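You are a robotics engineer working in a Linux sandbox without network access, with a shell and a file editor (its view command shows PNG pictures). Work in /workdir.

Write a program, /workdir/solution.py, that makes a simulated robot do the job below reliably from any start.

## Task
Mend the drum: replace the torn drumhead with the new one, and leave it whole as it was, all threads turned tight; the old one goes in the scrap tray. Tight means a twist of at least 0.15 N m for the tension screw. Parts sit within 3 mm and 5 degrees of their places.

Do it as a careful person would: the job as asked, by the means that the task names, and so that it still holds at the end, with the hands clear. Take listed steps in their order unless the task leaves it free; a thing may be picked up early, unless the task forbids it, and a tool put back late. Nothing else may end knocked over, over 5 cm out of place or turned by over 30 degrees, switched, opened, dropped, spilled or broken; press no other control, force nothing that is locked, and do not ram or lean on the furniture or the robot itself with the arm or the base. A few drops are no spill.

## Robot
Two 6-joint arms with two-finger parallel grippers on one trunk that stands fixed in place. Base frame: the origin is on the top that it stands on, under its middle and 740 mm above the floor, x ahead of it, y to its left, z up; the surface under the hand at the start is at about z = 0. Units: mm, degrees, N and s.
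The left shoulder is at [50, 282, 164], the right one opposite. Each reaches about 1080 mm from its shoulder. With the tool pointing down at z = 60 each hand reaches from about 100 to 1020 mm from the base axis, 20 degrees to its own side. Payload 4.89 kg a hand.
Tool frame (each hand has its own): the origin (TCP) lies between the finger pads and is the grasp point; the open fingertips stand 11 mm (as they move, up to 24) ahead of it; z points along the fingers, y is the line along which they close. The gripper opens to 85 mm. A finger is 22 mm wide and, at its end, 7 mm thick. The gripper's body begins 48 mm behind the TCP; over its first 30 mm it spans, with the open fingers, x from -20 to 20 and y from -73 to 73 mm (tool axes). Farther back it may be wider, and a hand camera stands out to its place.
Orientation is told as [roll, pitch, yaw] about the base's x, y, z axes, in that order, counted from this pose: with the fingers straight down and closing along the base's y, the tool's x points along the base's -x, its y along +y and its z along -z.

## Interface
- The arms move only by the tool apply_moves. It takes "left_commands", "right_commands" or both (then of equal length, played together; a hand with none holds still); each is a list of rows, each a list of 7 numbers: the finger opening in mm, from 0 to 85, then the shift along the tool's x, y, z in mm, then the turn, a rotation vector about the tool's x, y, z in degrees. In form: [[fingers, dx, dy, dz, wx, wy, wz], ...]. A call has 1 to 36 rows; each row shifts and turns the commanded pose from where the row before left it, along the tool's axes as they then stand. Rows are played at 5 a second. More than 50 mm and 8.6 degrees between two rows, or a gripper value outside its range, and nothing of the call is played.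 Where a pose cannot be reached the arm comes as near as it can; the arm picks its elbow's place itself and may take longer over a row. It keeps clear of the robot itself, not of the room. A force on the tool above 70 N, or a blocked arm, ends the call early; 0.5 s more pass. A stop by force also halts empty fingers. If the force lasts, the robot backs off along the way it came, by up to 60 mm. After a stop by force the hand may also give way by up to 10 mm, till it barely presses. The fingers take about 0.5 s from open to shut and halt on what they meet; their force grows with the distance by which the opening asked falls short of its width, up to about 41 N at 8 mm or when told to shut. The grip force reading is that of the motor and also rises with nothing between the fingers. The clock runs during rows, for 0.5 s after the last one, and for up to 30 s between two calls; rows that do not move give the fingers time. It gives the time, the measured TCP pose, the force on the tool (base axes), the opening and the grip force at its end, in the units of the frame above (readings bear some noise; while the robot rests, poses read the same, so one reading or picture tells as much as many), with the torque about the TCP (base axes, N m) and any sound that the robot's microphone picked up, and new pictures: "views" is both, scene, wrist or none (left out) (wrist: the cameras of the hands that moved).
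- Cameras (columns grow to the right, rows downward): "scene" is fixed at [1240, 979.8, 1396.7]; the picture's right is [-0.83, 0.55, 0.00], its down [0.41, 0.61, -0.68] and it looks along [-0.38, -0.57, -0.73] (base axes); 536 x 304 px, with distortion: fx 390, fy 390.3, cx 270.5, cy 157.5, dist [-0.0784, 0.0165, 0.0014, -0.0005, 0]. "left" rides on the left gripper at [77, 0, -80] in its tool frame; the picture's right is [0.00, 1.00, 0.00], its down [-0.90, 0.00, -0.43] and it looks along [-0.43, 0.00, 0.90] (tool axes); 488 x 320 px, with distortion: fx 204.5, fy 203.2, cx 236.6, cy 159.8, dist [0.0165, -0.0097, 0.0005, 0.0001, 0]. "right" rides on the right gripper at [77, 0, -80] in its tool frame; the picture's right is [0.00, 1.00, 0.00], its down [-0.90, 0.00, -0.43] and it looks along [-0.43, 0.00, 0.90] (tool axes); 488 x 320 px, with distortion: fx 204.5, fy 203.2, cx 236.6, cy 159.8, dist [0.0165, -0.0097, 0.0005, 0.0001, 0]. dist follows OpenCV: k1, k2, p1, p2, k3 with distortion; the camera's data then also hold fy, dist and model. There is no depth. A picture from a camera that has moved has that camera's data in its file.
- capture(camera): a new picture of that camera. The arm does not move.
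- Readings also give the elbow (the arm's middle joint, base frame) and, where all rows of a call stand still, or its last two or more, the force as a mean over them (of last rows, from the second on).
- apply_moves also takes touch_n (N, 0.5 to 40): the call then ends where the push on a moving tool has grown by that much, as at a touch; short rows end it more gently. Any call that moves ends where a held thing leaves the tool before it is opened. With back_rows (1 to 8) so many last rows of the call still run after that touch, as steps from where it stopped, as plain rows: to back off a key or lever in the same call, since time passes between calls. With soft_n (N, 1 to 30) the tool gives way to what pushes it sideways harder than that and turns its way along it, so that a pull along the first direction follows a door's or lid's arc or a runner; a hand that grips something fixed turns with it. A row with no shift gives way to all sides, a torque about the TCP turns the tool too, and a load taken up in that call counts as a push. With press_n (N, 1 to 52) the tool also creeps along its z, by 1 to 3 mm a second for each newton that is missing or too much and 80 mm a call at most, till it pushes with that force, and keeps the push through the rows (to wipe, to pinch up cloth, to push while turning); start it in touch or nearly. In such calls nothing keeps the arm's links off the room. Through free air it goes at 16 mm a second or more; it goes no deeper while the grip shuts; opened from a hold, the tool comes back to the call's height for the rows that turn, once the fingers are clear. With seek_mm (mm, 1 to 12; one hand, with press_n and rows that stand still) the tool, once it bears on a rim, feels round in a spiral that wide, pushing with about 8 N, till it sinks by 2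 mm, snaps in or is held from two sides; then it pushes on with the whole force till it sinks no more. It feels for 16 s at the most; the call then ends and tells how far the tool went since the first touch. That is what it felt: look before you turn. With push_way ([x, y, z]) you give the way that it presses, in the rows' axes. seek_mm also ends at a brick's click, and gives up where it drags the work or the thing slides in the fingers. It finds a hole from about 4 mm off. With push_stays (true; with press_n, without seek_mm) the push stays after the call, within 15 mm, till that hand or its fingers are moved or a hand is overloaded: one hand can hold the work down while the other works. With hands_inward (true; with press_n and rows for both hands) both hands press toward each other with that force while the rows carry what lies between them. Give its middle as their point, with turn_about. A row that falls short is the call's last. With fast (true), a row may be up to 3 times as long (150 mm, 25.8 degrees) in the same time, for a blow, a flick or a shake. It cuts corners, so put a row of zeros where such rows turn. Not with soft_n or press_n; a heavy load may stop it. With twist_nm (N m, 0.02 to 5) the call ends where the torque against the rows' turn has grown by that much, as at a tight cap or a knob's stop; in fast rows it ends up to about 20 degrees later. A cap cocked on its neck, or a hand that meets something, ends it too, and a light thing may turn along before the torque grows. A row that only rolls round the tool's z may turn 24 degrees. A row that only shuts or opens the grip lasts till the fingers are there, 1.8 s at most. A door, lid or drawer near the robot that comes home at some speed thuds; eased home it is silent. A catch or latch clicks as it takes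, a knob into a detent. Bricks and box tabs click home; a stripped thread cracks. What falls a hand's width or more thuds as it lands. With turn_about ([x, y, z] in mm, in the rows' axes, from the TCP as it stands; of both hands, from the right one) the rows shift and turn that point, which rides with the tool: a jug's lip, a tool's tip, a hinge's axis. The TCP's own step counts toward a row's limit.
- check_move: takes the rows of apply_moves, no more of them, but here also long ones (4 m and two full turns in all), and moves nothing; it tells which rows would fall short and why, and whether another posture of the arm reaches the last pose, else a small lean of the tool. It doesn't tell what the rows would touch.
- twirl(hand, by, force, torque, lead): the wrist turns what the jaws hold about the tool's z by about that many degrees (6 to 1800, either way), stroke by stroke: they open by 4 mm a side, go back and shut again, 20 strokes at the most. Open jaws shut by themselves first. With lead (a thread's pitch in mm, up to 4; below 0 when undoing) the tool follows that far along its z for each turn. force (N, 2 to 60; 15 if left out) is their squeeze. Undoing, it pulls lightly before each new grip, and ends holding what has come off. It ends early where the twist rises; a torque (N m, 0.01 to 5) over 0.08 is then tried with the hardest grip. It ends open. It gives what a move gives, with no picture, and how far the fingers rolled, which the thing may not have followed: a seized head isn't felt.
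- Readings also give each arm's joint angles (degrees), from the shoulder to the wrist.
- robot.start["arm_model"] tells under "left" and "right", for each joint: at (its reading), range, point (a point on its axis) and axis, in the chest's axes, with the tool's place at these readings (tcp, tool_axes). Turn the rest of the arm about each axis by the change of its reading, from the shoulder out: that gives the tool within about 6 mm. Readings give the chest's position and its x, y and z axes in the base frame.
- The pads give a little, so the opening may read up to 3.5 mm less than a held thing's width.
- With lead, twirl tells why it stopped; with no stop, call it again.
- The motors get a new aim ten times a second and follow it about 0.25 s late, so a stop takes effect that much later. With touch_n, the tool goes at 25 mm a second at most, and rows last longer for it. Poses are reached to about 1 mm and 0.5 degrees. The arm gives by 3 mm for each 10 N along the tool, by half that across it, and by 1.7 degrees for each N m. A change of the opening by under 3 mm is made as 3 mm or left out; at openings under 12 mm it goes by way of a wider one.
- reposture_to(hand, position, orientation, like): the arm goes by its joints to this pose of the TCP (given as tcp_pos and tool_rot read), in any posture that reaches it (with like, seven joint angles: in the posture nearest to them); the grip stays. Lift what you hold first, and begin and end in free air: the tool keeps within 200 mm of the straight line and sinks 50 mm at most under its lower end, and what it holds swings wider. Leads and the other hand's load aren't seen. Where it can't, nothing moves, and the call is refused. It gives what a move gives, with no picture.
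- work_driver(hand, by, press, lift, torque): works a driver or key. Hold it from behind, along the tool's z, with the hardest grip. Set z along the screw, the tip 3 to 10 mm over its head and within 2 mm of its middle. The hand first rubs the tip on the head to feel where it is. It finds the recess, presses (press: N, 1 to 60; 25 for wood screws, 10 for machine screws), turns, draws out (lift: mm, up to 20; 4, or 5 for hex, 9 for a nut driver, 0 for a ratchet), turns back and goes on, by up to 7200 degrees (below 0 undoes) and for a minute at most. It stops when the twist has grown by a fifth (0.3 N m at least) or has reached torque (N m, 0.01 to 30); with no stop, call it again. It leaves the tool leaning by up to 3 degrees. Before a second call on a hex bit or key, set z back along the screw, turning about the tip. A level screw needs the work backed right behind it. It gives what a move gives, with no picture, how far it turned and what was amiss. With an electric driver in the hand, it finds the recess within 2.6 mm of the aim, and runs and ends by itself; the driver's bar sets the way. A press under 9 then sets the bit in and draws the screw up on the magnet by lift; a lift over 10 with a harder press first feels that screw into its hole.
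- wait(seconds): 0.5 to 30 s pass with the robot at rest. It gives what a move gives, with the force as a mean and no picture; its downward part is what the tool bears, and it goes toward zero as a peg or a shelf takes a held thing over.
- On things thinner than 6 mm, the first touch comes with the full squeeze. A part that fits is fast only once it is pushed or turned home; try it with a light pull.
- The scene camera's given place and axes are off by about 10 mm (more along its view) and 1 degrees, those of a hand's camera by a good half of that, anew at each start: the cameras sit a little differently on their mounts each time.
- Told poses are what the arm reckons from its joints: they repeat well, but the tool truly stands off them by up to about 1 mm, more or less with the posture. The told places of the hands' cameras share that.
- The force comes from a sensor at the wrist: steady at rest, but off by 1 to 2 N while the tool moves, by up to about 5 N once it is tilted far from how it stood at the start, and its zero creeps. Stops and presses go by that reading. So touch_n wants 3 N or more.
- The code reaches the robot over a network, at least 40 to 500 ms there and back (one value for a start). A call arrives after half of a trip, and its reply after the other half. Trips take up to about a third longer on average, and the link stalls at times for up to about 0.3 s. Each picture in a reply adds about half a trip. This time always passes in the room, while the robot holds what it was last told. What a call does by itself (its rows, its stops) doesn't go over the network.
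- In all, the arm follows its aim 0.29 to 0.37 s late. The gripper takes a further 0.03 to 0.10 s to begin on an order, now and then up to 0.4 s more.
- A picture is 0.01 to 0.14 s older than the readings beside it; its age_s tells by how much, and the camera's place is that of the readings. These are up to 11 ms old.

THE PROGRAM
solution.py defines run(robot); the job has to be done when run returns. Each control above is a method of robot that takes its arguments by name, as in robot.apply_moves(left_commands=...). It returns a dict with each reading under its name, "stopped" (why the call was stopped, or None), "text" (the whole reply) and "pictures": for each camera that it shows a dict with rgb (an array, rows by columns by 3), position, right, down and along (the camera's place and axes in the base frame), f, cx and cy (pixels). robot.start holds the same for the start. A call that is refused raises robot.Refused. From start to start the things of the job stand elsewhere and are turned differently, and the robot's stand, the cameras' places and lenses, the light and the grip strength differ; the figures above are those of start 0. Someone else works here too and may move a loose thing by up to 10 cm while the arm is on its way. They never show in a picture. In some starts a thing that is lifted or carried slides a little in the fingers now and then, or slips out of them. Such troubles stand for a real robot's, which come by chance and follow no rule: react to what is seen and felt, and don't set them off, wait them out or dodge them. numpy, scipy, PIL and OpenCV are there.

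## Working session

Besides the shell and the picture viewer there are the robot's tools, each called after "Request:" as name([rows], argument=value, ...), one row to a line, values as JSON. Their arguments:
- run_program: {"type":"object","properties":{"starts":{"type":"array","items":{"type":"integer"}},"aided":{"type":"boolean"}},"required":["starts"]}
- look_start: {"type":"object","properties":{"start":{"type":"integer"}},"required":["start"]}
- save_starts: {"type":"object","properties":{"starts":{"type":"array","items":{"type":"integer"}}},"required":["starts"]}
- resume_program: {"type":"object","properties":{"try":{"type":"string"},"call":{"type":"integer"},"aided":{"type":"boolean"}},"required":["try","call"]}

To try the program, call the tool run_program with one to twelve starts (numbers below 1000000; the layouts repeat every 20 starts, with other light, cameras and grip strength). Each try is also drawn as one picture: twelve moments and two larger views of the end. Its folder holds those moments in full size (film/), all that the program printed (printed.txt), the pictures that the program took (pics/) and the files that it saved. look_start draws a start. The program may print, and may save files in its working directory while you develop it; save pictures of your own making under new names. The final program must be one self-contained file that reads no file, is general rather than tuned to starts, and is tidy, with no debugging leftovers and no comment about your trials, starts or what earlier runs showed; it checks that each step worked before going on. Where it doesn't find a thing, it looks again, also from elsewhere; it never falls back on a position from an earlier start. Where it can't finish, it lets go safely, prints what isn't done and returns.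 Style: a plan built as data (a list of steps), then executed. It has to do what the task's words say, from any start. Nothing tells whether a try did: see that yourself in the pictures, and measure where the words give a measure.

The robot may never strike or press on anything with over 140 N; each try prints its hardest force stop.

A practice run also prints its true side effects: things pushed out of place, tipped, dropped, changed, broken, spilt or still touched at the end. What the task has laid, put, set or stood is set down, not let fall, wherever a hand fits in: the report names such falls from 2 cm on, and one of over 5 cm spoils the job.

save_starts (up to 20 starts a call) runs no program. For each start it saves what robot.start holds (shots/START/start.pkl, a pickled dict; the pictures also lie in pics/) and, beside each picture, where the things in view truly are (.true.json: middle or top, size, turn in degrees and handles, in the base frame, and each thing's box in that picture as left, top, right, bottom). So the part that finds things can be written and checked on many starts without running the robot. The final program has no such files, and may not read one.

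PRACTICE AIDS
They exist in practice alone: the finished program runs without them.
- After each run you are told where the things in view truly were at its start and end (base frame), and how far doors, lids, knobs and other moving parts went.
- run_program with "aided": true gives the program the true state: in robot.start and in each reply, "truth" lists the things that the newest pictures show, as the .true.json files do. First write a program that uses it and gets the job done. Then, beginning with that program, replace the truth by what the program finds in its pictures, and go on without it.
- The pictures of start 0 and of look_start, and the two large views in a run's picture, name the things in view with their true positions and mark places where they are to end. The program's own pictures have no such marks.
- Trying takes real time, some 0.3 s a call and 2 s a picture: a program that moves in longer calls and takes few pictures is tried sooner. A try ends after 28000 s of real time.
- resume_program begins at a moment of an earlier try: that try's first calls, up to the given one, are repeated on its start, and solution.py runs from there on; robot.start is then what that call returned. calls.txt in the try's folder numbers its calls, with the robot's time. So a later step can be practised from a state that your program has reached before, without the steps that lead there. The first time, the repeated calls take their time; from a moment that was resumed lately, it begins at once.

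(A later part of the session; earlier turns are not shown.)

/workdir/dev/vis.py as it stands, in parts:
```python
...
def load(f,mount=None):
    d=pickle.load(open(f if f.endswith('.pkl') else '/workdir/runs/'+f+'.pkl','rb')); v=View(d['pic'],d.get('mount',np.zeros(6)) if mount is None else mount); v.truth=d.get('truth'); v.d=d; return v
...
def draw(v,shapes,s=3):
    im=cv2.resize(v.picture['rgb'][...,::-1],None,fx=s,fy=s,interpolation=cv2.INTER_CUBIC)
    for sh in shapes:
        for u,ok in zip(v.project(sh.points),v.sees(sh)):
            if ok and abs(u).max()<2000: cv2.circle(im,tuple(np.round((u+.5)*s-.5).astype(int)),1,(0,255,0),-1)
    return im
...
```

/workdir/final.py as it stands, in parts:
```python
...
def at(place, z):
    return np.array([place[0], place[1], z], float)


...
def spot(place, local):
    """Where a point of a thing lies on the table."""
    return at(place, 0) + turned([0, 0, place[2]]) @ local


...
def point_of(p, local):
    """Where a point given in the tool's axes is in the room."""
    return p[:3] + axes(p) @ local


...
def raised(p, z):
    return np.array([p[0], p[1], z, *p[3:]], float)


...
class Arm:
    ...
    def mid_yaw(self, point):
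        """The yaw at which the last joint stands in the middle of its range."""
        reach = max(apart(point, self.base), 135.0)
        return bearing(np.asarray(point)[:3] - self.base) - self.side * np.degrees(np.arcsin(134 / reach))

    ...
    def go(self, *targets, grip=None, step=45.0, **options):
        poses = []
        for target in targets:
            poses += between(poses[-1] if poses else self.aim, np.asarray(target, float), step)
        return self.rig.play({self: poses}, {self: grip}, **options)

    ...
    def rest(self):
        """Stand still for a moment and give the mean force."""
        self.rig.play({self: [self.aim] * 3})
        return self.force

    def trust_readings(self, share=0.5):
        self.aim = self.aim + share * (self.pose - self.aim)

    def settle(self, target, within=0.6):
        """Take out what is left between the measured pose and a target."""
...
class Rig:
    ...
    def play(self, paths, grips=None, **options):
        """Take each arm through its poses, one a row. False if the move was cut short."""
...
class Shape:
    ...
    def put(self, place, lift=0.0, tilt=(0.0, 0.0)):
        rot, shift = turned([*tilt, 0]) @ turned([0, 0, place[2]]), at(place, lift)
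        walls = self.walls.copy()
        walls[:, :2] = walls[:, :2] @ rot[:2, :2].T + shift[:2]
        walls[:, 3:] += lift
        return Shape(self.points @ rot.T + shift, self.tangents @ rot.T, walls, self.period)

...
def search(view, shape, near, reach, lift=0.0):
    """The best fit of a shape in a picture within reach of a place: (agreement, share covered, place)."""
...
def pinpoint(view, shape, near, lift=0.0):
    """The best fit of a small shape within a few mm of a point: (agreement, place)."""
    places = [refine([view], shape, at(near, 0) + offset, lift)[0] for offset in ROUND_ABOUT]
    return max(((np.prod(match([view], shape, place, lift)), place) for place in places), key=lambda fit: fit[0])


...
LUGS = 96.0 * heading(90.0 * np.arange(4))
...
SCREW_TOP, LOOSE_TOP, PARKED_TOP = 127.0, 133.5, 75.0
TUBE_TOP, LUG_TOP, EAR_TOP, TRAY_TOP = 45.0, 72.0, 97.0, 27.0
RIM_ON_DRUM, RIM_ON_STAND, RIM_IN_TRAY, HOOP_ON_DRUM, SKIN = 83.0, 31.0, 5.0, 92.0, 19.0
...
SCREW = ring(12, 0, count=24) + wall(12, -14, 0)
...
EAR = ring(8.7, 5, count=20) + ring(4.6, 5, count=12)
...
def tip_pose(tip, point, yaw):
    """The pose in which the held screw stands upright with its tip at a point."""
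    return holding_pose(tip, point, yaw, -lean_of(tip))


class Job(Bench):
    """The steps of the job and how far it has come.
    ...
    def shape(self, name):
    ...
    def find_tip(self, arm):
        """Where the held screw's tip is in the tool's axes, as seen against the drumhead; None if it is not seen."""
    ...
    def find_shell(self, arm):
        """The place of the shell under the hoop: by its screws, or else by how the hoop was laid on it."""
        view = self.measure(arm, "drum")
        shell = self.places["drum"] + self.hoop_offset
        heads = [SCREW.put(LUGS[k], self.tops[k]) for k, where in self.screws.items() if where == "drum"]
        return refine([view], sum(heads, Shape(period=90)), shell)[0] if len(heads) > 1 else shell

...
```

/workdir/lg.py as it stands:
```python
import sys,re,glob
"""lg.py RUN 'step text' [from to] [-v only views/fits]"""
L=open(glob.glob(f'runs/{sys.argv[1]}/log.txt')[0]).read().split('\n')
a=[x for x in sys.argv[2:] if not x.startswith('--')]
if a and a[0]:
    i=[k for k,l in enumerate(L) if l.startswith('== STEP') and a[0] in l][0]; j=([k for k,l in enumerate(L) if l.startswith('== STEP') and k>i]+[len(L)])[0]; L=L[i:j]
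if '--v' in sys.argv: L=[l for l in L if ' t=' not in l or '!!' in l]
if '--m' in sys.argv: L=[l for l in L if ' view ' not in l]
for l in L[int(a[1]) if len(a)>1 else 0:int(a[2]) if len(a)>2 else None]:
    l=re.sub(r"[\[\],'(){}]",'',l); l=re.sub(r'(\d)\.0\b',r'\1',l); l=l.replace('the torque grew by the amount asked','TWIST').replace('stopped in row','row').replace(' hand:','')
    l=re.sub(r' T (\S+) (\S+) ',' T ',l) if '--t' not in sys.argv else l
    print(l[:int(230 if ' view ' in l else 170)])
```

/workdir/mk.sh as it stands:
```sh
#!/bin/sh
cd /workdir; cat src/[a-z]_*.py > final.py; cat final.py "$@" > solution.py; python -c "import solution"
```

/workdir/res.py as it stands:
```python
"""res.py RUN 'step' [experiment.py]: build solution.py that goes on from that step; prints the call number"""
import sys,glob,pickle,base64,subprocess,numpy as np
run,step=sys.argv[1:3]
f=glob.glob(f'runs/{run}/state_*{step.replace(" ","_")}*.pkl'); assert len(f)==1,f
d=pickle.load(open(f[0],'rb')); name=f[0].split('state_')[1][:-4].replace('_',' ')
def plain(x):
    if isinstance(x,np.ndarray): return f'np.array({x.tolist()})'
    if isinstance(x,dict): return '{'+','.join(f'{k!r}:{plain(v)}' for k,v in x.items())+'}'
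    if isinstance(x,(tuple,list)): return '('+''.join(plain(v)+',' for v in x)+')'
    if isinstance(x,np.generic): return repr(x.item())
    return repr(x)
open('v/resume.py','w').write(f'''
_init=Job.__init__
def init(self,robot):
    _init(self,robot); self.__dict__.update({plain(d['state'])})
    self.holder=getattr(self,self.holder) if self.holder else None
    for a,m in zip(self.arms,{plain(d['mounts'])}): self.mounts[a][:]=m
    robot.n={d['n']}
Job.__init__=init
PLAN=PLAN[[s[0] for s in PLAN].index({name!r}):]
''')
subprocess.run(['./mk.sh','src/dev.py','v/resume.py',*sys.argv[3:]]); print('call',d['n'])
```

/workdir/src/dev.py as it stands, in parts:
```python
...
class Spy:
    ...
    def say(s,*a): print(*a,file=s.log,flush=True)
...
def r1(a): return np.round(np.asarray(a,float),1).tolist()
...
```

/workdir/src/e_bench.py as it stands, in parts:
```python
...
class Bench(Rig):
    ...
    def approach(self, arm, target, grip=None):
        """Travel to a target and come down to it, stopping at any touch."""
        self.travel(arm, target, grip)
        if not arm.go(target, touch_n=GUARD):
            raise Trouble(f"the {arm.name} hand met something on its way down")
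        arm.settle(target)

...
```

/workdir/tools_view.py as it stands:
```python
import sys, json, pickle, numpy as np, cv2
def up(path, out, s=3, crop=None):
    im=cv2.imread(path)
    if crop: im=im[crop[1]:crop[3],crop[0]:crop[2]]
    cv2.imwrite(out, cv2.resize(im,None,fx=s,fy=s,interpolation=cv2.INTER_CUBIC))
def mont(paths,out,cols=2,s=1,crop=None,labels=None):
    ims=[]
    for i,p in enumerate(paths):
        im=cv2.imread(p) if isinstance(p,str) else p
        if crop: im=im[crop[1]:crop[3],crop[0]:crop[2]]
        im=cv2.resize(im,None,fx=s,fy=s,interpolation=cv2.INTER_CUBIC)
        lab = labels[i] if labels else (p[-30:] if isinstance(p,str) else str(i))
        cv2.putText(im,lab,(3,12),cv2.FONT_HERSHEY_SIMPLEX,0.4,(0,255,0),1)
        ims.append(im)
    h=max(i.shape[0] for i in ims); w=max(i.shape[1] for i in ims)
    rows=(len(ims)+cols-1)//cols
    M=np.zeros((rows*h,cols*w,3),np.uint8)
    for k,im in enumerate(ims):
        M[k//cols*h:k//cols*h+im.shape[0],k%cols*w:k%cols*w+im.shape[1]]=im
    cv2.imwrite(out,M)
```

```bash
cd /workdir && cat dev/vis.py; ls runs/026_start34 | head -50; cat src/c_vision.py
```

```text
import pickle,time,glob,sys,re
sys.path.insert(0,'/workdir')
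from tools_view import mont
exec(''.join(open(f).read() for f in sorted(glob.glob('/workdir/src/[a-z]_*.py'))))
from kin import truth
from kin2 import LY
from concurrent.futures import ProcessPoolExecutor
np.set_printoptions(precision=2,suppress=True,linewidth=170)
def load(f,mount=None):
    d=pickle.load(open(f if f.endswith('.pkl') else '/workdir/runs/'+f+'.pkl','rb')); v=View(d['pic'],d.get('mount',np.zeros(6)) if mount is None else mount); v.truth=d.get('truth'); v.d=d; return v
def tru(v,name):
    t=[t for t in v.truth if t['name']==name and 'centre' in t][0]; return np.array([*t['centre'][:2],t['yaw']],float)
TN={'drum':('small drum',45),'new head':('new drumhead',0),'stand':('screw stand',-90),'tray':('scrap tray',0)}
def tp(s,n):
    t=truth(s%20)[TN[n][0]]; return np.array([*t['centre'][:2],t['yaw']+TN[n][1]],float)
def draw(v,shapes,s=3):
    im=cv2.resize(v.picture['rgb'][...,::-1],None,fx=s,fy=s,interpolation=cv2.INTER_CUBIC)
    for sh in shapes:
        for u,ok in zip(v.project(sh.points),v.sees(sh)):
            if ok and abs(u).max()<2000: cv2.circle(im,tuple(np.round((u+.5)*s-.5).astype(int)),1,(0,255,0),-1)
    return im
STARTS=[1,3,5,6,8,9,10,11,13,17,18,19]
class Rb: start=pickle.load(open('/workdir/shots/0/start.pkl','rb'))
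calls.txt
film
film.png
log.txt
pics
printed.txt
solution.py
state_again_1.pkl
state_clear_the_hands.pkl
state_put_in_screw_1.pkl
state_put_in_screw_2.pkl
state_put_in_screw_3.pkl
state_put_in_screw_4.pkl
state_run_screw_1_down.pkl
state_run_screw_2_down.pkl
state_run_screw_3_down.pkl
state_run_screw_4_down.pkl
state_slide_the_drum_back.pkl
state_tighten_screw_1.pkl
state_tighten_screw_2.pkl
state_tighten_screw_3.pkl
state_tighten_screw_4.pkl
v0308l.pkl
v0314l.pkl
v0316l.pkl
v0343l.pkl
v0350l.pkl
v0352l.pkl
v0385l.pkl
v0391l.pkl
v0393l.pkl
v0470l.pkl
v0472l.pkl
v0493l.pkl
v0495l.pkl
v0501l.pkl
v0503l.pkl
v0532l.pkl
v0534l.pkl
v0552l.pkl
v0554l.pkl
v0560l.pkl
v0562l.pkl
v0598l.pkl
v0605l.pkl
v0607l.pkl
v0630l.pkl
v0665l.pkl
v0700l.pkl
v0735l.pkl


# ---------------------------------------------------------------- seeing

FINGER_ROW = 178


class Shape:
    """The edges of a thing as points with their directions, and the upright round walls that hide some."""

    def __init__(self, points=(), tangents=(), walls=(), period=0.0):
        self.points = np.reshape(points, (-1, 3)).astype(float)
        self.tangents = np.reshape(tangents, (-1, 3)).astype(float)
        self.walls = np.reshape(walls, (-1, 5)).astype(float)
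        self.period = period

    def __add__(self, other):
        return Shape(np.vstack([self.points, other.points]), np.vstack([self.tangents, other.tangents]),
                     np.vstack([self.walls, other.walls]), max(self.period, other.period))

    def put(self, place, lift=0.0, tilt=(0.0, 0.0)):
        rot, shift = turned([*tilt, 0]) @ turned([0, 0, place[2]]), at(place, lift)
        walls = self.walls.copy()
        walls[:, :2] = walls[:, :2] @ rot[:2, :2].T + shift[:2]
        walls[:, 3:] += lift
        return Shape(self.points @ rot.T + shift, self.tangents @ rot.T, walls, self.period)

    def repeating(self, period):
        return Shape(self.points, self.tangents, self.walls, period)


def ring(radius, z, middle=(0.0, 0.0), count=None):
    angles = np.linspace(0, 360, count or int(np.clip(1.3 * radius, 16, 64)), endpoint=False)
    return Shape(at(middle, z) + radius * heading(angles), heading(angles + 90))


def wall(radius, low, high, middle=(0.0, 0.0)):
    return Shape(walls=[middle[0], middle[1], radius, low, high])


def line(a, b, step=8.0):
    a, b = np.array(a, float), np.array(b, float)
    length = np.linalg.norm(b - a)
    share = np.linspace(2.5 / length, 1 - 2.5 / length, int(length / step) + 2)[:, None]
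    return Shape(a + share * (b - a), np.tile((b - a) / length, (len(share), 1)))


def oblong(half_x, half_y, z):
    corners = [(half_x * i, half_y * j, z) for i, j in ((1, 1), (-1, 1), (-1, -1), (1, -1))]
    return sum((line(corners[k - 1], corners[k]) for k in range(4)), Shape())


class View:
    """One picture of a hand's camera. `mount` corrects the camera's told place and axes."""

    def __init__(self, picture, mount):
        self.picture, self.mount = picture, mount
        self.rgb = cv2.GaussianBlur(picture["rgb"].astype(np.float32), (0, 0), 0.7)
        self.slopes = [cv2.Sobel(self.rgb, cv2.CV_32F, *d, scale=1 / 8) for d in ((1, 0), (0, 1))]
        self.faint = 1.5 + 0.03 * float(np.median(self.rgb[:FINGER_ROW]))

    def camera(self, mount=None):
        mount = self.mount if mount is None else mount
        told = np.array([self.picture[k] for k in ("right", "down", "along")], float)
        return np.array(self.picture["position"], float) + mount[:3] @ told, turned(mount[3:]) @ told

    def project(self, points, mount=None):
        """Pixels of points in the base frame; far outside the picture for what the lens does not take in."""
        position, rot = self.camera(mount)
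        local = (points - position) @ rot.T
        x, y = np.moveaxis(local[..., :2] / np.maximum(local[..., 2:], 1e-3), -1, 0)
        r2 = np.minimum(x * x + y * y, 2.5)
        k1, k2, p1, p2, k3 = self.picture.get("dist", np.zeros(5))
        radial = 1 + r2 * (k1 + r2 * (k2 + r2 * k3))
        u = x * radial + 2 * p1 * x * y + p2 * (r2 + 2 * x * x)
        v = y * radial + 2 * p2 * x * y + p1 * (r2 + 2 * y * y)
        pixels = np.stack([self.picture["f"] * u + self.picture["cx"],
                           self.picture.get("fy", self.picture["f"]) * v + self.picture["cy"]], axis=-1)
        return np.where(r2[..., None] < 2.5, pixels, -1e3)

    def covers(self, pixels, margin=3):
        u, v = pixels[..., 0], pixels[..., 1]
        return (u > margin) & (u < self.rgb.shape[1] - 1 - margin) & (v > margin) & (v < FINGER_ROW)

    def unhidden(self, shape):
        """Which points of a shape are not behind one of its walls."""
        ray = self.camera()[0] - shape.points
        free = np.ones(len(ray), bool)
        a = np.maximum((ray[:, :2] ** 2).sum(1), 1e-9)
        for x, y, radius, low, high in shape.walls:
            d = shape.points[:, :2] - [x, y]
            b = (d * ray[:, :2]).sum(1)
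            square = b * b - a * ((d * d).sum(1) - radius**2)
            for sign in (-1, 1):
                z = shape.points[:, 2] + ray[:, 2] * (-b + sign * np.sqrt(np.maximum(square, 0))) / a
                free &= ~((square > 0) & (z > shape.points[:, 2] + 0.5) & (z > low) & (z < high))
        return free

    def sees(self, shape):
        return self.unhidden(shape) & self.covers(self.project(shape.points))

    def edges(self, shape, chosen):
        """How strongly the picture changes across and along the shape's edges, in units of a faint edge."""
        pixels = self.project(shape.points[chosen])
        along = self.project(shape.points[chosen] + shape.tangents[chosen]) - pixels
        along /= np.maximum(np.linalg.norm(along, axis=1, keepdims=True), 1e-6)
        gx, gy = (cv2.remap(s, pixels[None].astype(np.float32), None, cv2.INTER_CUBIC)[0] for s in self.slopes)
        across = ((gx * along[:, 1:] - gy * along[:, :1]) ** 2).mean(1)
        lengthwise = ((gx * along[:, :1] + gy * along[:, 1:]) ** 2).mean(1)
        return across / self.faint**2, lengthwise / self.faint**2

    def colours(self, points):
        pixels = self.project(points)
        pixels = pixels[self.covers(pixels)]
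        return self.rgb[np.round(pixels[:, 1]).astype(int), np.round(pixels[:, 0]).astype(int)]

    def from_above(self, xs, ys, z):
        """The picture as if it showed the plane at height z, and which part of that plane it covers."""
        pixels = self.project(np.stack(np.broadcast_arrays(xs[:, None], ys[None], float(z)), axis=-1))
        flat = cv2.remap(self.rgb, pixels.astype(np.float32), None, cv2.INTER_LINEAR, borderMode=cv2.BORDER_REPLICATE)
        return flat, self.covers(pixels)


def guesses(view, shape, near, reach, count=4):
    """The places within reach of a given one at which a shape's edges fit a picture best."""
    cell = 2.5 if reach < 200 else 3.5
    span = np.linalg.norm(shape.points[:, :2], axis=1).max()
    pad = int(span / cell) + 2
    xs, ys = (np.arange(a - reach - pad * cell, a + reach + pad * cell, cell) for a in near[:2])
    fields = {}
    for z in set(shape.points[:, 2]):
        flat, covered = view.from_above(xs, ys, z)
        gx, gy = (cv2.Sobel(flat, cv2.CV_32F, *d, scale=1 / 8) for d in ((0, 1), (1, 0)))
        xx, yy, xy = (gx * gx).mean(2), (gy * gy).mean(2), (gx * gy).mean(2)
        weight = covered / (xx + yy + view.faint**2)
        fields[z] = ((yy - xx) * weight).astype(np.float32), (-2 * xy * weight).astype(np.float32), covered
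    size = len(xs) - 2 * pad, len(ys) - 2 * pad
    best, best_yaw = np.zeros(size), np.zeros(size)
    for yaw in near[2] - shape.period / 2 + np.arange(0, max(shape.period, 1), np.degrees(1.6 * cell / span)):
        spun = shape.put([0, 0, yaw])
        doubled = 2 * np.arctan2(spun.tangents[:, 1], spun.tangents[:, 0])
        total, seen = np.zeros(size, np.float32), np.zeros(size, np.float32)
        for (i, j), z, angle in zip(np.round(spun.points[:, :2] / cell).astype(int) + pad, shape.points[:, 2], doubled):
            cosine, sine, covered = (f[i:i + size[0], j:j + size[1]] for f in fields[z])
            total += float(np.cos(angle)) * cosine + float(np.sin(angle)) * sine
            seen += covered
        score = total / np.maximum(seen, 0.7 * len(doubled))
        best_yaw[score > best] = yaw
        best = np.maximum(best, score)
    peaks = np.argwhere((best == ndimage.maximum_filter(best, 9)) & (best > 0.1))
    peaks = sorted(peaks, key=lambda ij: -best[tuple(ij)])[:count]
    return [np.array([xs[i + pad], ys[j + pad], best_yaw[i, j]]) for i, j in peaks]


def match(views, shape, place, lift=0.0, tilt=(0.0, 0.0)):
    """How well a shape at a place agrees with pictures (0 to 1), and the share of it that they cover."""
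    placed = shape.put(place, lift, tilt)
    scores, covered = [], np.zeros(len(shape.points), bool)
    for view in views:
        chosen = view.sees(placed)
        covered |= view.covers(view.project(placed.points))
        if chosen.any():
            across, lengthwise = view.edges(placed, chosen)
            scores.append((across - lengthwise) / (across + lengthwise + 1))
    return (float(np.concatenate(scores).mean()) if scores else 0.0), float(covered.mean())


def refine(views, shape, place, lift=0.0, tilt=(0.0, 0.0), free_lift=False, free_tilt=False):
    """Slide a shape onto the edges in the pictures. Gives its place, its lift and its tilt."""
    state = np.array([*place, lift, *tilt], float)
    free = [0, 1] + [2] * (shape.period > 0) + [3] * free_lift + [4, 5] * free_tilt
    swing = np.degrees(1 / np.linalg.norm(shape.points[:, :2], axis=1).max())
    unit = np.array([1.0, 1.0, swing, 2.0, 2 * swing, 2 * swing])[free]
    for reach in (4.0, 4.0) * free_tilt + (2.0, 0.6):
        chosen = [(view, view.sees(shape.put(state, state[3], state[4:]))) for view in views]
        chosen = [(view, mask) for view, mask in chosen if mask.any()]

        def misfit(change):
            trial = state.copy()
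            trial[free] += change * unit
            placed = shape.put(trial, trial[3], trial[4:])
            return -sum(np.log1p(view.edges(placed, mask)[0]).sum() for view, mask in chosen)

        corners = reach * np.vstack([np.zeros(len(free)), np.eye(len(free))])
        options = dict(initial_simplex=corners, xatol=0.03, fatol=1.0, maxfev=100 * max(len(free), 3))
        state[free] += optimize.minimize(misfit, corners[0], method="Nelder-Mead", options=options).x * unit
    return state[:3], state[3], state[4:]


def merit(fit):
    return fit[0] * min(fit[1] / 0.6, 1.0)


def search(view, shape, near, reach, lift=0.0):
    """The best fit of a shape in a picture within reach of a place: (agreement, share covered, place)."""
    found = [(0.0, 0.0, near)]
    for guess in guesses(view, shape.put([0, 0, 0], lift), near, reach):
        place = refine([view], shape, guess, lift)[0]
        found.append((*match([view], shape, place, lift), place))
    return max(found, key=merit)


def pinpoint(view, shape, near, lift=0.0):
    """The best fit of a small shape within a few mm of a point: (agreement, place)."""
    places = [refine([view], shape, at(near, 0) + offset, lift)[0] for offset in ROUND_ABOUT]
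    return max(((np.prod(match([view], shape, place, lift)), place) for place in places), key=lambda fit: fit[0])


def calibrate(views, marks, starts):
    """Find how a camera sits on its mount. Gives the typical miss in pixels.

    A mark is (shape, height); starts[v, m] is about where picture v shows mark m.
    """
    mount, heights = views[0].mount, np.array([z for _, z in marks], float)
    for loss in ("soft_l1", "soft_l1", "cauchy"):
        seen = []
        for (v, m), start in starts.items():
            shape, z = marks[m]
            if match([views[v]], shape, start, z)[1] == 1:
                place = refine([views[v]], shape, start, z)[0]
                if match([views[v]], shape, place, z)[0] > 0.5:
                    seen.append((v, m, place, views[v].project(at(place, z))))
        spots = np.array([np.median([s[2][:2] for s in seen if s[1] == m] or [(0, 0)], axis=0) for m in range(len(marks))])

        def errors(x):
            points = np.c_[x[6:].reshape(-1, 2), heights]
            pixels = [view.project(points, x[:6]) for view in views]
            return np.concatenate([pixels[v][m] - pixel for v, m, _, pixel in seen] + [x[:3] / 30, x[3:6] / 3])

        solution = optimize.least_squares(errors, np.r_[mount, spots.ravel()], loss=loss, f_scale=0.3, max_nfev=40)
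        mount[:], spots = solution.x[:6], solution.x[6:].reshape(-1, 2)
        starts = {(v, m): at(spots[m], 0) for v in range(len(views)) for m in {s[1] for s in seen}}
    return float(np.median(np.abs(solution.fun))) if len(seen) >= 14 else np.inf
```

```bash
cd /workdir && cat src/d_shapes.py; grep -n "fit 150" runs/026_start34/log.txt | head -40
```

```text
# ---------------------------------------------------------------- what the things look like

LUGS = 96.0 * heading(90.0 * np.arange(4))
HOLES = np.array([[x, 0.0, 0.0] for x in (-70.0, -23.3, 23.3, 70.0)])
HOOP_WALL = 82.0
SCREW_LENGTH = 67.0
SCREW_TOP, LOOSE_TOP, PARKED_TOP = 127.0, 133.5, 75.0
TUBE_TOP, LUG_TOP, EAR_TOP, TRAY_TOP = 45.0, 72.0, 97.0, 27.0
RIM_ON_DRUM, RIM_ON_STAND, RIM_IN_TRAY, HOOP_ON_DRUM, SKIN = 83.0, 31.0, 5.0, 92.0, 19.0


def several(shape, spots, lift=0.0):
    return sum((shape.put(at(point, 0), lift) for point in spots), Shape())


SCREW = ring(12, 0, count=24) + wall(12, -14, 0)
TUBE = ring(3.9, 0, count=12) + ring(10.25, 0, count=20)
EAR = ring(8.7, 5, count=20) + ring(4.6, 5, count=12)
LUG = ring(4.7, 0, count=16) + ring(7.6, 0, count=20)
LUG_TOPS = several(LUG, LUGS, LUG_TOP)
TIP_END = np.linspace(110, 250, 9)
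TIP = (Shape(2.4 * heading(TIP_END) + 2 * UP, heading(TIP_END + 90))
       + line((0, 2.4, 0), (0, 2.4, 20), 3) + line((0, -2.4, 0), (0, -2.4, 20), 3))
SCREW_OUTLINE = (((-7, 4, 0), (-7, 14, 0)), ((-8, 12.2, 0), (8, 12.2, 0)), ((7, 5, 0), (7, 14, 0)),
                 ((6, 5.5, -3), (24, 5.5, -3)), ((22, 2.4, -6), (43, 2.4, -6)), ((40, 2.4, -10), (60, 2.4, -10)))
LYING_SCREW = sum((line(*np.multiply(ends, [1, side, 1]), 3) for ends in SCREW_OUTLINE for side in (1, -1)),
                  Shape(period=360))
DOT = ring(20.5, SKIN, count=48)
HEAD = ring(78.5, SKIN - 1) + ring(85, 6) + wall(78, 0, SKIN - 1) + wall(84.5, 0, 6)
SHELL = ring(76, 100) + ring(70, 100) + wall(75, 0, 100)
HOOP_RINGS = ring(84.3, 21) + ring(80, 21) + wall(84, 0, 21)
HOOP = (HOOP_RINGS + several(EAR, LUGS)).repeating(90)
PLATE = oblong(95.3, 25.3, 3).repeating(180)
TRAY = oblong(102.3, 102.3, TRAY_TOP).repeating(90)
LEAFLET_FOOT = line((96, -210, 2), (96, 210, 2))
LEAFLET = LEAFLET_FOOT + line((97, 210, 2), (1, 210, 170), 4) + line((97, -210, 2), (1, -210, 170), 4)
MARKS = {
    "drum": [(SCREW, SCREW_TOP, lug) for lug in LUGS],
    "stand": [(TUBE, TUBE_TOP, hole) for hole in HOLES],
    "new head": [(DOT.put([0, 0, 0], -SKIN), RIM_ON_STAND + SKIN, np.zeros(3))],
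}


def find_leaflet(views):
    """The place of the leaflet that stands between the arms: first lines that may be its foot, then its sides."""
    def agreement(place, shape=LEAFLET):
        return np.prod(match(views, shape, place))

    y = np.mean([view.picture["position"][1] for view in views]) / 2
    grid = np.array([[(x, y, yaw) for x in np.arange(130.0, 280.0, 2)] for yaw in np.arange(-8.0, 8.1)])
    scores = np.array([[agreement(place, LEAFLET_FOOT) for place in row] for row in grid])
    peaks = scores == ndimage.maximum_filter(scores, 3)
    places = []
    for foot in grid[peaks][np.argsort(-scores[peaks])[:5]]:
        place = max((foot + shift * heading(foot[2] + 90) for shift in np.arange(-400, 400, 2)), key=agreement)
        places.append(refine(views, LEAFLET.repeating(360), place)[0])
    return max(places, key=agreement)


def screw_head(view, near, top, within):
    """The middle of an upright screw's head close to a point, or None if the picture shows none."""
    agreement, place = pinpoint(view, SCREW, near, top)
    return place if agreement > 0.6 and apart(place, near) < within else None


def brass_spots(views):
    """The points over the table at which two pictures or more show brass."""
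    grid = np.arange(150.0, 760.0, 4), np.arange(-620.0, 620.0, 4), np.arange(12.0, 125.0, 8)
    shares = []
    for view in views:
        grey = np.percentile((view.rgb[:FINGER_ROW, :, 2] + 3) / (view.rgb[:FINGER_ROW, :, 0] + 3), 75)
        planes = [view.from_above(*grid[:2], z) for z in grid[2]]
        red, green, blue = np.stack([flat + 3 for flat, _ in planes], axis=2).transpose(3, 0, 1, 2)
        brass = np.stack([covered for _, covered in planes], axis=2) & (blue < 0.4 * grey * red) & (green > 0.52 * red)
        shares.append(ndimage.gaussian_filter(brass.astype(np.float32), (1.5, 1.5, 0.7)))
    second, best = np.sort(shares, axis=0)[-2:]
    score = second * (1 + best)
    peaks = np.argwhere((score == ndimage.maximum_filter(score, 7)) & (second > 0.3))
    return [np.array([axis[i] for axis, i in zip(grid, peak)]) for peak in peaks]


def gaps_on_table(point, places):
    """How far a point of the table is from each thing's footprint, the arms' feet and the table's edges."""
    def box(place, half_x, half_y):
        local = np.abs(turned([0, 0, -place[2]]) @ at(point[:2] - place[:2], 0))[:2] - [half_x, half_y]
        return np.linalg.norm(np.maximum(local, 0)) + min(local.max(), 0)

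    return {
        "drum": apart(point, places["drum"]) - 104,
        "new head": apart(point, places["new head"]) - 127,
        "stand": box(places["stand"], 95, 25),
        "tray": box(places["tray"], 103, 103),
        "leaflet": box(places["leaflet"], 96, 210),
        "arms": apart([point[0], abs(point[1])], [60, 420]) - 100,
        "edges": min(720 - point[0], 590 - abs(point[1] - places["leaflet"][1])),
    }


def room_over_table(body, places):
    """The least gap between a hand that is low over the table and the things that stand on it."""
    if body is None:
        return -100.0
    heights = {"drum": LOOSE_TOP, "stand": PARKED_TOP, "new head": RIM_ON_STAND + SKIN, "tray": TRAY_TOP}
    return min(np.hypot(max(gap, 0), max(ball[2] - heights[name], 0)) - ball[3]
               for ball in body[HAND] for name, gap in gaps_on_table(ball, places).items() if name in heights)
4:   fit 150 0.81 1.0 [454.6, 97.4, 10.8] was [454.5, 97.4, 10.9]
19:   fit 150 0.62 0.96 [539.1, -85.3, 8.4] was [539.3, -85.2, 8.2]
48:   fit 150 0.73 1.0 [456.1, 97.8, 11.0] was [454.6, 97.4, 10.8]
64:   fit 150 0.75 0.96 [536.7, -79.6, 5.2] was [539.1, -85.3, 8.4]
99:   fit 150 0.71 1.0 [457.9, 98.1, 11.2] was [456.1, 97.8, 11.0]
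114:   fit 150 0.72 1.0 [536.2, -82.3, 2.6] was [536.7, -79.6, 5.2]
201:   fit 150 0.71 1.0 [458.6, 97.9, 11.2] was [457.9, 98.1, 11.2]
223:   fit 150 0.57 1.0 [459.3, 99.6, 11.3] was [458.6, 97.9, 11.2]
229:   fit 150 0.7 1.0 [459.1, 99.8, 11.4] was [459.3, 99.6, 11.3]
244:   fit 150 0.73 1.0 [535.4, -82.7, 2.3] was [536.2, -82.3, 2.6]
283:   fit 150 0.72 1.0 [460.0, 99.8, 11.5] was [459.1, 99.8, 11.4]
302:   fit 150 0.59 1.0 [459.2, 100.9, 11.4] was [460.0, 99.8, 11.5]
308:   fit 150 0.68 1.0 [460.6, 100.9, 11.5] was [459.2, 100.9, 11.4]
323:   fit 150 0.72 1.0 [536.4, -82.6, 1.9] was [535.4, -82.7, 2.3]
361:   fit 150 0.71 1.0 [461.0, 101.2, 11.6] was [460.6, 100.9, 11.5]
377:   fit 150 0.75 0.96 [535.8, -79.9, 2.4] was [536.4, -82.6, 1.9]
402:   fit 150 0.71 0.98 [535.7, -80.9, 2.9] was [535.8, -79.9, 2.4]
440:   fit 150 0.73 0.97 [536.8, -81.7, 3.5] was [535.7, -80.9, 2.9]
478:   fit 150 0.76 0.95 [536.7, -81.6, 3.7] was [536.8, -81.7, 3.5]
516:   fit 150 0.75 1.0 [536.4, -80.5, 2.9] was [536.7, -81.6, 3.7]
555:   fit 150 0.75 1.0 [536.4, -81.3, 3.1] was [536.4, -80.5, 2.9]
577:   fit 150 0.73 0.97 [537.0, -81.4, 3.2] was [536.4, -81.3, 3.1]
597:   fit 150 0.71 0.96 [536.8, -81.5, 3.2] was [537.0, -81.4, 3.2]
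618:   fit 150 0.76 0.99 [536.5, -81.0, 3.0] was [536.8, -81.5, 3.2]
640:   fit 150 0.72 0.94 [536.8, -81.3, 3.0] was [536.5, -81.0, 3.0]
```

```bash
cd /workdir/dev && cat > t17.py <<'E'
from vis import *
ims=[]
for n in ('v0503l','v0607l'):
    v=load('026_start34/'+n); j=Job(Rb); j.__dict__.update(v.d['state'])
    sh=j.shape('drum'); f=search(v,sh,j.places['drum'],150); print(f, v.d['state']['tops'],v.d['state']['screws'])
    for k,l in enumerate(LUGS):
        p=spot(f[2],l)
        for nm,s,z in (('ear',EAR,HOOP_ON_DRUM),('screw',SCREW,LOOSE_TOP)):
            a,q=pinpoint(v,s,p,z); print(k,nm,round(a,2),p[:2],(q-p)[:2])
    im=draw(v,[sh.put(f[2])],4); ims.append(im[0:800,500:1450])
cv2.imwrite('/tmp/a.png',np.hstack(ims))
E
python t17.py
```

```text
(0.7299312827162657, 1.0, array([535.36, -82.67,   2.33])) {0: np.float64(132.61111111111111), 1: 127.0, 2: np.float64(132.61111111111111), 3: 127.0} {0: 'drum', 1: 'hand', 2: 'drum', 3: 'stand'}
0 ear 0.29 [631.28 -78.77] [ 6.86 -2.59]
0 screw 0.86 [631.28 -78.77] [0.2  0.77]
1 ear 0.68 [531.46  13.25] [ 0.38 -0.8 ]
1 screw 0.19 [531.46  13.25] [-4.03 -3.83]
2 ear 0.25 [439.44 -86.57] [-5.54 -2.8 ]
2 screw 0.96 [439.44 -86.57] [-0.16  0.8 ]
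3 ear 0.37 [ 539.26 -178.59] [ 0.46 -0.  ]
3 screw 0.15 [ 539.26 -178.59] [ 1.61 -0.68]
(0.7544810473863308, 0.9571428571428572, array([535.84, -79.89,   2.36])) {0: np.float64(132.61111111111111), 1: np.float64(132.61111111111111), 2: np.float64(132.61111111111111), 3: 127.0} {0: 'drum', 1: 'drum', 2: 'drum', 3: 'hand'}
0 ear 0.29 [631.76 -75.94] [-2.36  1.83]
0 screw 0.86 [631.76 -75.94] [ 0.08 -0.74]
1 ear 0.33 [531.89  16.03] [ 1.   -0.24]
1 screw 0.44 [531.89  16.03] [0.11 0.13]
2 ear 0.27 [439.92 -83.84] [ 7.54 -0.89]
2 screw 0.97 [439.92 -83.84] [-0.61  0.17]
3 ear 0.54 [ 539.79 -175.81] [0.2 0.9]
3 screw 0.27 [ 539.79 -175.81] [9.99 0.09]
```

View /tmp/a.png

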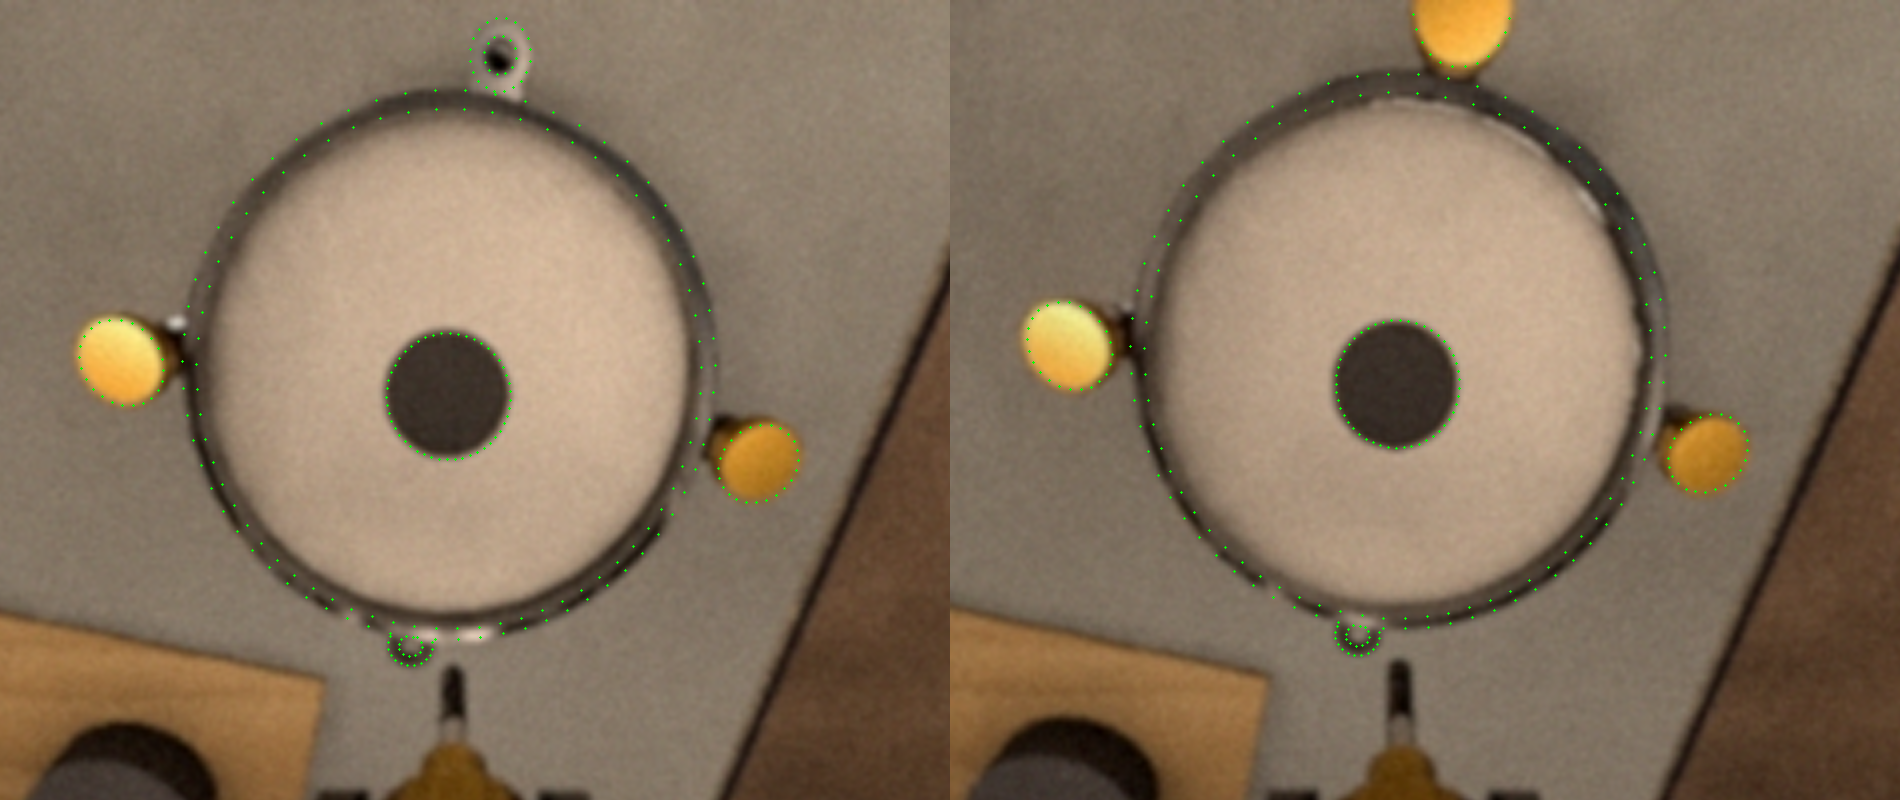

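```bash
cd /workdir && cat > v/exp_soft.py <<'E'

def soft(self,arm,k):
    self.tip=self.find_tip(arm); SPY.say('   tip',r1(self.tip))
    for off,opt,roll in [((1.8,0),dict(press_n=3,soft_n=1),0),((0,1.8),dict(press_n=3,soft_n=1),12),((-1.8,0),dict(press_n=4,soft_n=2),12),((0,-1.8),dict(press_n=3),12)]:
        lug=spot(self.find_shell(arm),LUGS[k]); yaw=arm.mid_yaw(lug)
        SPY.say('== TEST',off,opt,roll,'ear',r1(self.lug(k)),'lug',r1(lug))
        self.approach(arm,tip_pose(self.tip,at(self.lug(k),EAR_TOP+2)+[*off,0],yaw))
        arm.rest()
        for n in range(4):
            p=point_of(arm.aim,self.tip); y=arm.aim[5]
            poses=[arm.aim+[0,0,0,0,0,roll*s] for s in (1,2,1,0,0,0)]
            self.play({arm:poses},**opt); arm.trust_readings(1.0)
            SPY.say('   tip at',r1(point_of(arm.pose,self.tip)))
        arm.go(raised(arm.aim,200),step=5)
    raise SystemExit
Job.start_screw=soft
_run2=run
def run(robot):
    try: _run2(robot)
    except SystemExit: pass
E
python res.py 024_start34 'put in screw 1' v/exp_soft.py; cat v/resume.py | head -8 | cut -c1-600
```

```text
call 306

_init=Job.__init__
def init(self,robot):
    _init(self,robot); self.__dict__.update({'places':{'drum':np.array([539.265780008015, -85.2243913661136, 8.178876841139562]),'new head':np.array([410.11677634716034, -339.48210625648505, 0.0]),'stand':np.array([454.4962566313613, 97.44241493349415, 10.923952693355071]),'tray':np.array([459.3864876906781, 268.02541134396915, 2.46691733764796]),'leaflet':np.array([198.30357145109284, -87.94484459784903, 1.5]),'hoop':np.array([231.41508009486975, 255.36312826296046, 7.686316125318317]),'old head':np.array([460.1634003798871, 270.8078133825434, 0.0])},'screws':{0:'stand',1:'stand',2:'stand',3:
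    self.holder=getattr(self,self.holder) if self.holder else None
    for a,m in zip(self.arms,(np.array([-0.7458188267743215, -4.456848539500943, 8.247774269777695, 0.5321882115507709, 0.121825960002767, -0.050878961586725155]),np.array([0.5476928963889944, 2.554055048700143, -2.992004621370593, -0.26156858265624294, -0.2165209614962385, -0.09180637196124944]),)): self.mounts[a][:]=m
    robot.n=306
Job.__init__=init
```

Request:
resume_program(try="024_start34", call=306, aided=true)

```text
start 34: the program ran to its end; ended at 836 s after 51 calls; force stops 0; side effects: tom thumb screw3 is still touched; picture: runs/027_start34/film.png
truly, at the start (base frame, mm): small drum middle [537.0, -86.0, 50.0], turned 54.0 degrees; new drumhead middle [410.0, -338.0, 40.0], turned 88.0 degrees; drum hoop middle [537.0, -86.0, 102.0], turned 54.0 degrees; tension screw middle [522.0, 9.0, 94.0], turned 54.0 degrees; tension screw middle [442.0, -101.0, 94.0], turned 54.0 degrees; tension screw middle [552.0, -180.0, 94.0], turned 54.0 degrees; tension screw middle [632.0, -70.0, 94.0], turned 54.0 degrees; torn drumhead middle [537.0, -86.0, 92.0], turned 54.0 degrees; scrap tray top [461.0, 266.0, 5.0], turned 92.0 degrees; scrap tray middle [461.0, 266.0, 14.0], turned 92.0 degrees; screw stand middle [453.0, 98.0, 23.0], turned 101.0 degrees; drumhead stand middle [410.0, -338.0, 24.0], turned 88.0 degrees
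truly, at the end (base frame, mm): small drum middle [538.0, -85.0, 50.0], turned 53.0 degrees; new drumhead middle [538.0, -85.0, 92.0], turned 98.0 degrees; drum hoop middle [539.0, -85.0, 102.0], turned 53.0 degrees; tension screw middle [479.0, 102.0, 41.0], turned -75.0 degrees; tension screw middle [431.0, 93.0, 41.0], turned -64.0 degrees; tension screw middle [525.0, 111.0, 41.0], turned -66.0 degrees; tension screw middle [634.0, -72.0, 155.0], turned -16.0 degrees; torn drumhead middle [460.0, 270.0, 14.0], turned 52.0 degrees; scrap tray top [461.0, 266.0, 5.0], turned 92.0 degrees; screw stand middle [455.0, 98.0, 23.0], turned 101.0 degrees; drumhead stand middle [410.0, -338.0, 24.0], turned 88.0 degrees; drum leaflet middle [197.0, -88.0, 133.0], turned 92.0 degrees; scrap tray middle [461.0, 266.0, 14.0], turned 92.0 degrees
```

```bash
cd /workdir && python lg.py 027_start34 '' --t | grep -v "pin\|fit" | sed -n '8,$p' | sed -E 's/(view \S+) (drum \S+ \S+ \S+ \S+).*(hoop \S+ \S+ \S+ \S+).*/\1 \2 \3/' | cut -c1-150
```

```text
#313 t=754.1 l 385.2 84.5 84.5 -0.3 0.1 -79.4 F -0.47 0.03 0.67 T -0.03 -0.04 -0.02 o 24.8 40.1 
#314 t=755.9 l 384.7 84.7 129.4 -0.3 0.1 -79.4 F -0.2 0.2 -0.5 T -0.02 0 -0.03 o 24.8 39.8 
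#315 t=758.5 l 542.6 -105.1 229.7 -0.3 0.1 -79.4 F -0.9 0.5 -0.1 T -0.08 -0.09 -0.02 o 24.8 39.5 
#316 view v0316l drum 538 -85 50 53 hoop 539 -85 102 53
   tip -1.7 -0.6 76
#317 t=760.9 l 544.9 -117.2 284.8 -0.2 0.1 -79.4 F -0.6 -0.1 -0.2 T 0 -0.04 -0.01 o 24.8 39.5 
#318 view v0318l drum 538 -85 50 53 hoop 539 -85 102 53
== TEST 1.8 0 press_n: 3 soft_n: 1 0 ear 634.2 -72 0 lug 633.7 -72.2 0
#319 t=763.6 l 635 -69.5 229.4 0 -0.1 -30.5 F -0.8 -0.4 0 T 0.04 -0.1 -0.02 o 24.4 40 
#320 t=766.6 l 634.9 -70.8 175.1 0.1 -0.1 -30.6 F -0.6 -0.1 0.2 T 0 -0.06 0 o 24.4 39.8 touch_n: 5
#321 t=768 l 634.9 -70.8 175.3 0.1 -0.2 -30.6 F -0.69 -0.1 0 T 0 -0.09 0 o 24.4 39.7 
#322 t=770 l 635 -70.7 168.6 0 -0.1 -30.6 F -0.7 0.28 0.12 T -0.09 0.03 0 o 24.4 39.8 press_n: 3 soft_n: 1
   tip at 636.3 -72.2 92.6
#323 t=772.1 l 635 -70.8 164.5 0.1 -0.2 -30.6 F -0.69 0.14 0.35 T 0.05 -0.11 0 o 24.4 40.1 press_n: 3 soft_n: 1
   tip at 636.5 -72.2 88.5
#324 t=774.1 l 635.1 -70.9 161.8 0.1 -0.1 -30.6 F -0.38 -0.13 0.5 T 0 0.05 -0.01 o 24.4 39.6 press_n: 3 soft_n: 1
   tip at 636.5 -72.3 85.8
#325 t=776.1 l 635 -70.9 157.4 0.1 -0.1 -30.6 F -0.48 -0.2 0.38 T 0.03 -0.08 -0.01 o 24.4 39.5 press_n: 3 soft_n: 1
   tip at 636.4 -72.3 81.4
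#326 t=778.7 l 634.9 -70.9 199.6 0.1 -0.2 -30.6 F -0.8 0.2 -0.5 T -0.05 -0.1 -0.02 o 24.4 40.3 
#327 t=780.3 l 567.7 -101.9 284.4 0.1 -0.2 -30.6 F -0.6 0 0 T -0.01 -0.05 -0.03 o 24.4 40.3 
#328 view v0328l drum 538 -85 50 53 hoop 540 -86 102 53
== TEST 0 1.8 press_n: 3 soft_n: 1 12 ear 635 -72.3 0 lug 634.5 -72.5 0
#329 t=782.4 l 634 -68.9 229.1 -0.4 0 -30.1 F -0.8 0.5 0.3 T -0.07 -0.12 -0.03 o 24.4 39.6 
#330 t=785.4 l 633.7 -69.1 175.3 0.1 -0.1 -30.1 F -0.4 -0.1 0.4 T 0.02 -0.02 -0.01 o 24.4 39.6 touch_n: 5
#331 t=786.8 l 633.8 -69.1 175.4 0.1 -0.1 -30.1 F -0.3 0.01 0.39 T 0 -0.03 -0.01 o 24.4 39.9 
#332 t=788.9 l 633.8 -69 170.6 0.1 -0.1 -30.2 F -0.8 0.07 0.33 T 0 -0.08 0.01 o 24.4 39.7 press_n: 3 soft_n: 1
   tip at 635.2 -70.4 94.6
#333 t=790.9 l 633.7 -69.2 166.8 0 -0.1 -30.3 F -0.5 0.24 0.19 T -0.01 -0.04 -0.01 o 24.4 39.5 press_n: 3 soft_n: 1
   tip at 635 -70.7 90.8
#334 t=792.9 l 633.8 -69.4 162.5 0 -0.1 -30.1 F -0.48 0.48 0.19 T -0.11 -0.03 0 o 24.4 39.7 press_n: 3 soft_n: 1
   tip at 635.1 -70.9 86.5
#335 t=794.9 l 633.5 -69.3 159 0 -0.1 -30.3 F -0.78 0.28 0.32 T -0.06 -0.09 -0.01 o 24.4 40.1 press_n: 3 soft_n: 1
   tip at 634.8 -70.8 83
#336 t=797.5 l 633.2 -68.9 200.8 0 -0.1 -30.3 F -1 0.2 0.1 T 0 -0.12 -0.03 o 24.4 39.6 
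#337 t=799.2 l 568 -102 285 0.2 0.2 -30.3 F -0.6 0.9 -0.4 T -0.13 -0.04 -0.02 o 24.4 39.8 
#338 view v0338l drum 538 -85 50 53 hoop 540 -85 102 53
== TEST -1.8 0 press_n: 4 soft_n: 2 12 ear 635.3 -71.3 0 lug 634.9 -71.6 0
#339 t=801.3 l 632.7 -69.8 230.2 0.1 0.2 -30.3 F -0.4 0.7 -0.2 T -0.11 -0.05 -0.02 o 24.4 39.6 
#340 t=804.3 l 632.8 -69.7 175 0.1 0.2 -30.3 F -0.6 -0.2 0.6 T 0.01 -0.05 -0.01 o 24.4 39.8 touch_n: 5
#341 t=805.7 l 632.7 -69.7 175.2 0.1 0.2 -30.3 F -0.6 0.18 0.37 T -0.06 -0.05 -0.01 o 24.4 40.1 
#342 t=807.7 l 632.2 -69.9 170.9 0 0 -30.4 F -0.53 -0.06 0.18 T -0.02 0 -0.02 o 24.4 39.5 press_n: 4 soft_n: 2
   tip at 633.4 -71.3 94.9
#343 t=809.7 l 632.7 -70 165.9 0.1 -0.1 -30.4 F -0.02 0.15 0.47 T 0 -0.06 -0.01 o 24.4 39.4 press_n: 4 soft_n: 2
   tip at 634.1 -71.4 89.9
#344 t=811.7 l 632.4 -70 161.6 0.1 -0.1 -30.6 F -0.6 -0.08 0.46 T -0.03 -0.04 0 o 24.4 39.6 press_n: 4 soft_n: 2
   tip at 633.8 -71.4 85.6
#345 t=813.7 l 632.3 -70 156.7 0.1 -0.1 -30.6 F -0.76 0.07 0.45 T -0.04 -0.14 -0.03 o 24.4 39.9 press_n: 4 soft_n: 2
   tip at 633.7 -71.4 80.7
#346 t=816.4 l 632.2 -70 199.7 0.1 0 -30.6 F -0.8 0.1 -0.3 T -0.02 -0.1 -0.03 o 24.4 39.9 
#347 t=817.8 l 568.8 -101.7 284 0.1 -0.1 -30.6 F -0.5 -0.2 0 T 0 -0.03 -0.04 o 24.4 40 
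#348 view v0348l drum 538 -85 50 53 hoop 539 -85 102 53
== TEST 0 -1.8 press_n: 3 12 ear 634.6 -71.2 0 lug 634.1 -71.4 0
#349 t=819.7 l 632.9 -71.8 229.3 -0.3 0.1 -30.2 F -1.5 -0.2 -0.3 T 0.03 -0.2 -0.01 o 24.4 39.1 
#350 t=822.7 l 633.6 -70.9 175.2 0.2 0 -30.2 F -0.5 -0.4 0.2 T 0.08 -0.05 -0.01 o 24.4 40.2 touch_n: 5
#351 t=823.7 l 633 -71.9 175.1 0.2 0 -30.2 F -0.1 0.1 0.2 T 0 0.02 -0.01 o 24.4 40.3 
#352 t=825.1 l 633 -71.9 175.1 0.2 0 -30.2 F -0.3 0.03 0.19 T 0.03 0.02 -0.02 o 24.4 40 
#353 t=827.2 l 632.8 -71.8 171.2 0.2 0.1 -30.5 F -0.76 -0.05 0.06 T 0.06 -0.06 -0.02 o 24.4 39.7 press_n: 3
   tip at 634 -72.9 95.2
#354 t=829.2 l 633 -71.6 166.2 0.2 0.1 -30.2 F -0.77 0.75 0.38 T -0.14 -0.13 -0.01 o 23.9 39.5 press_n: 3
   tip at 634.2 -72.7 90.2
#355 t=831.2 l 633 -71.6 162.7 0.2 0.1 -30.4 F -0.74 0.14 0.25 T -0.02 -0.12 -0.01 o 23.9 40.2 press_n: 3
   tip at 634.2 -72.7 86.7
#356 t=833.2 l 633 -71.7 158.7 0.2 0.1 -30.4 F -0.8 0.22 0.17 T -0.07 -0.07 -0.02 o 23.9 40 press_n: 3
   tip at 634.2 -72.8 82.7
#357 t=835.8 l 632.9 -71.9 199.7 0.2 0.1 -30.4 F -0.8 -0.2 -0.3 T 0.01 -0.08 -0.03 o 23.9 40 
```

```bash
cd /workdir && cat > v/exp_soft.py <<'E'

def soft(self,arm,k):
    self.tip=self.find_tip(arm); SPY.say('   tip',r1(self.tip))
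    for off,opt,roll in [((1.8,0),dict(press_n=3,soft_n=1),0),((0,1.8),dict(press_n=4,soft_n=1),4),((-1.8,0),dict(press_n=4,soft_n=1),4),((0,-1.8),dict(press_n=4,soft_n=1),4),((0,1.8),dict(press_n=4),4),((0,-1.8),dict(press_n=4),4)]:
        lug=spot(self.find_shell(arm),LUGS[k]); yaw=arm.mid_yaw(lug)
        SPY.say('== TEST',off,opt,roll,'ear',r1(self.lug(k)),'lug',r1(lug))
        self.approach(arm,tip_pose(self.tip,at(self.lug(k),EAR_TOP+2),yaw))
        arm.go(tip_pose(self.tip,at(lug,LUG_TOP+4)+[*off,0],yaw),step=1.5)
        arm.settle(arm.aim,0.4)
        arm.rest()
        for n in range(4):
            p=point_of(arm.aim,self.tip); y=arm.aim[5]
            poses=[arm.aim+[0,0,0,0,0,roll*s] for s in (1,2,3,4,5,6,6,6)]
            self.play({arm:poses},**opt); arm.trust_readings(1.0)
            SPY.say('   tip at',r1(point_of(arm.pose,self.tip)))
        arm.go(raised(arm.aim,200),step=5)
    raise SystemExit
Job.start_screw=soft
_run2=run
def run(robot):
    try: _run2(robot)
    except SystemExit: pass
E
python res.py 024_start34 'put in screw 1' v/exp_soft.py
```

```text
call 306
```

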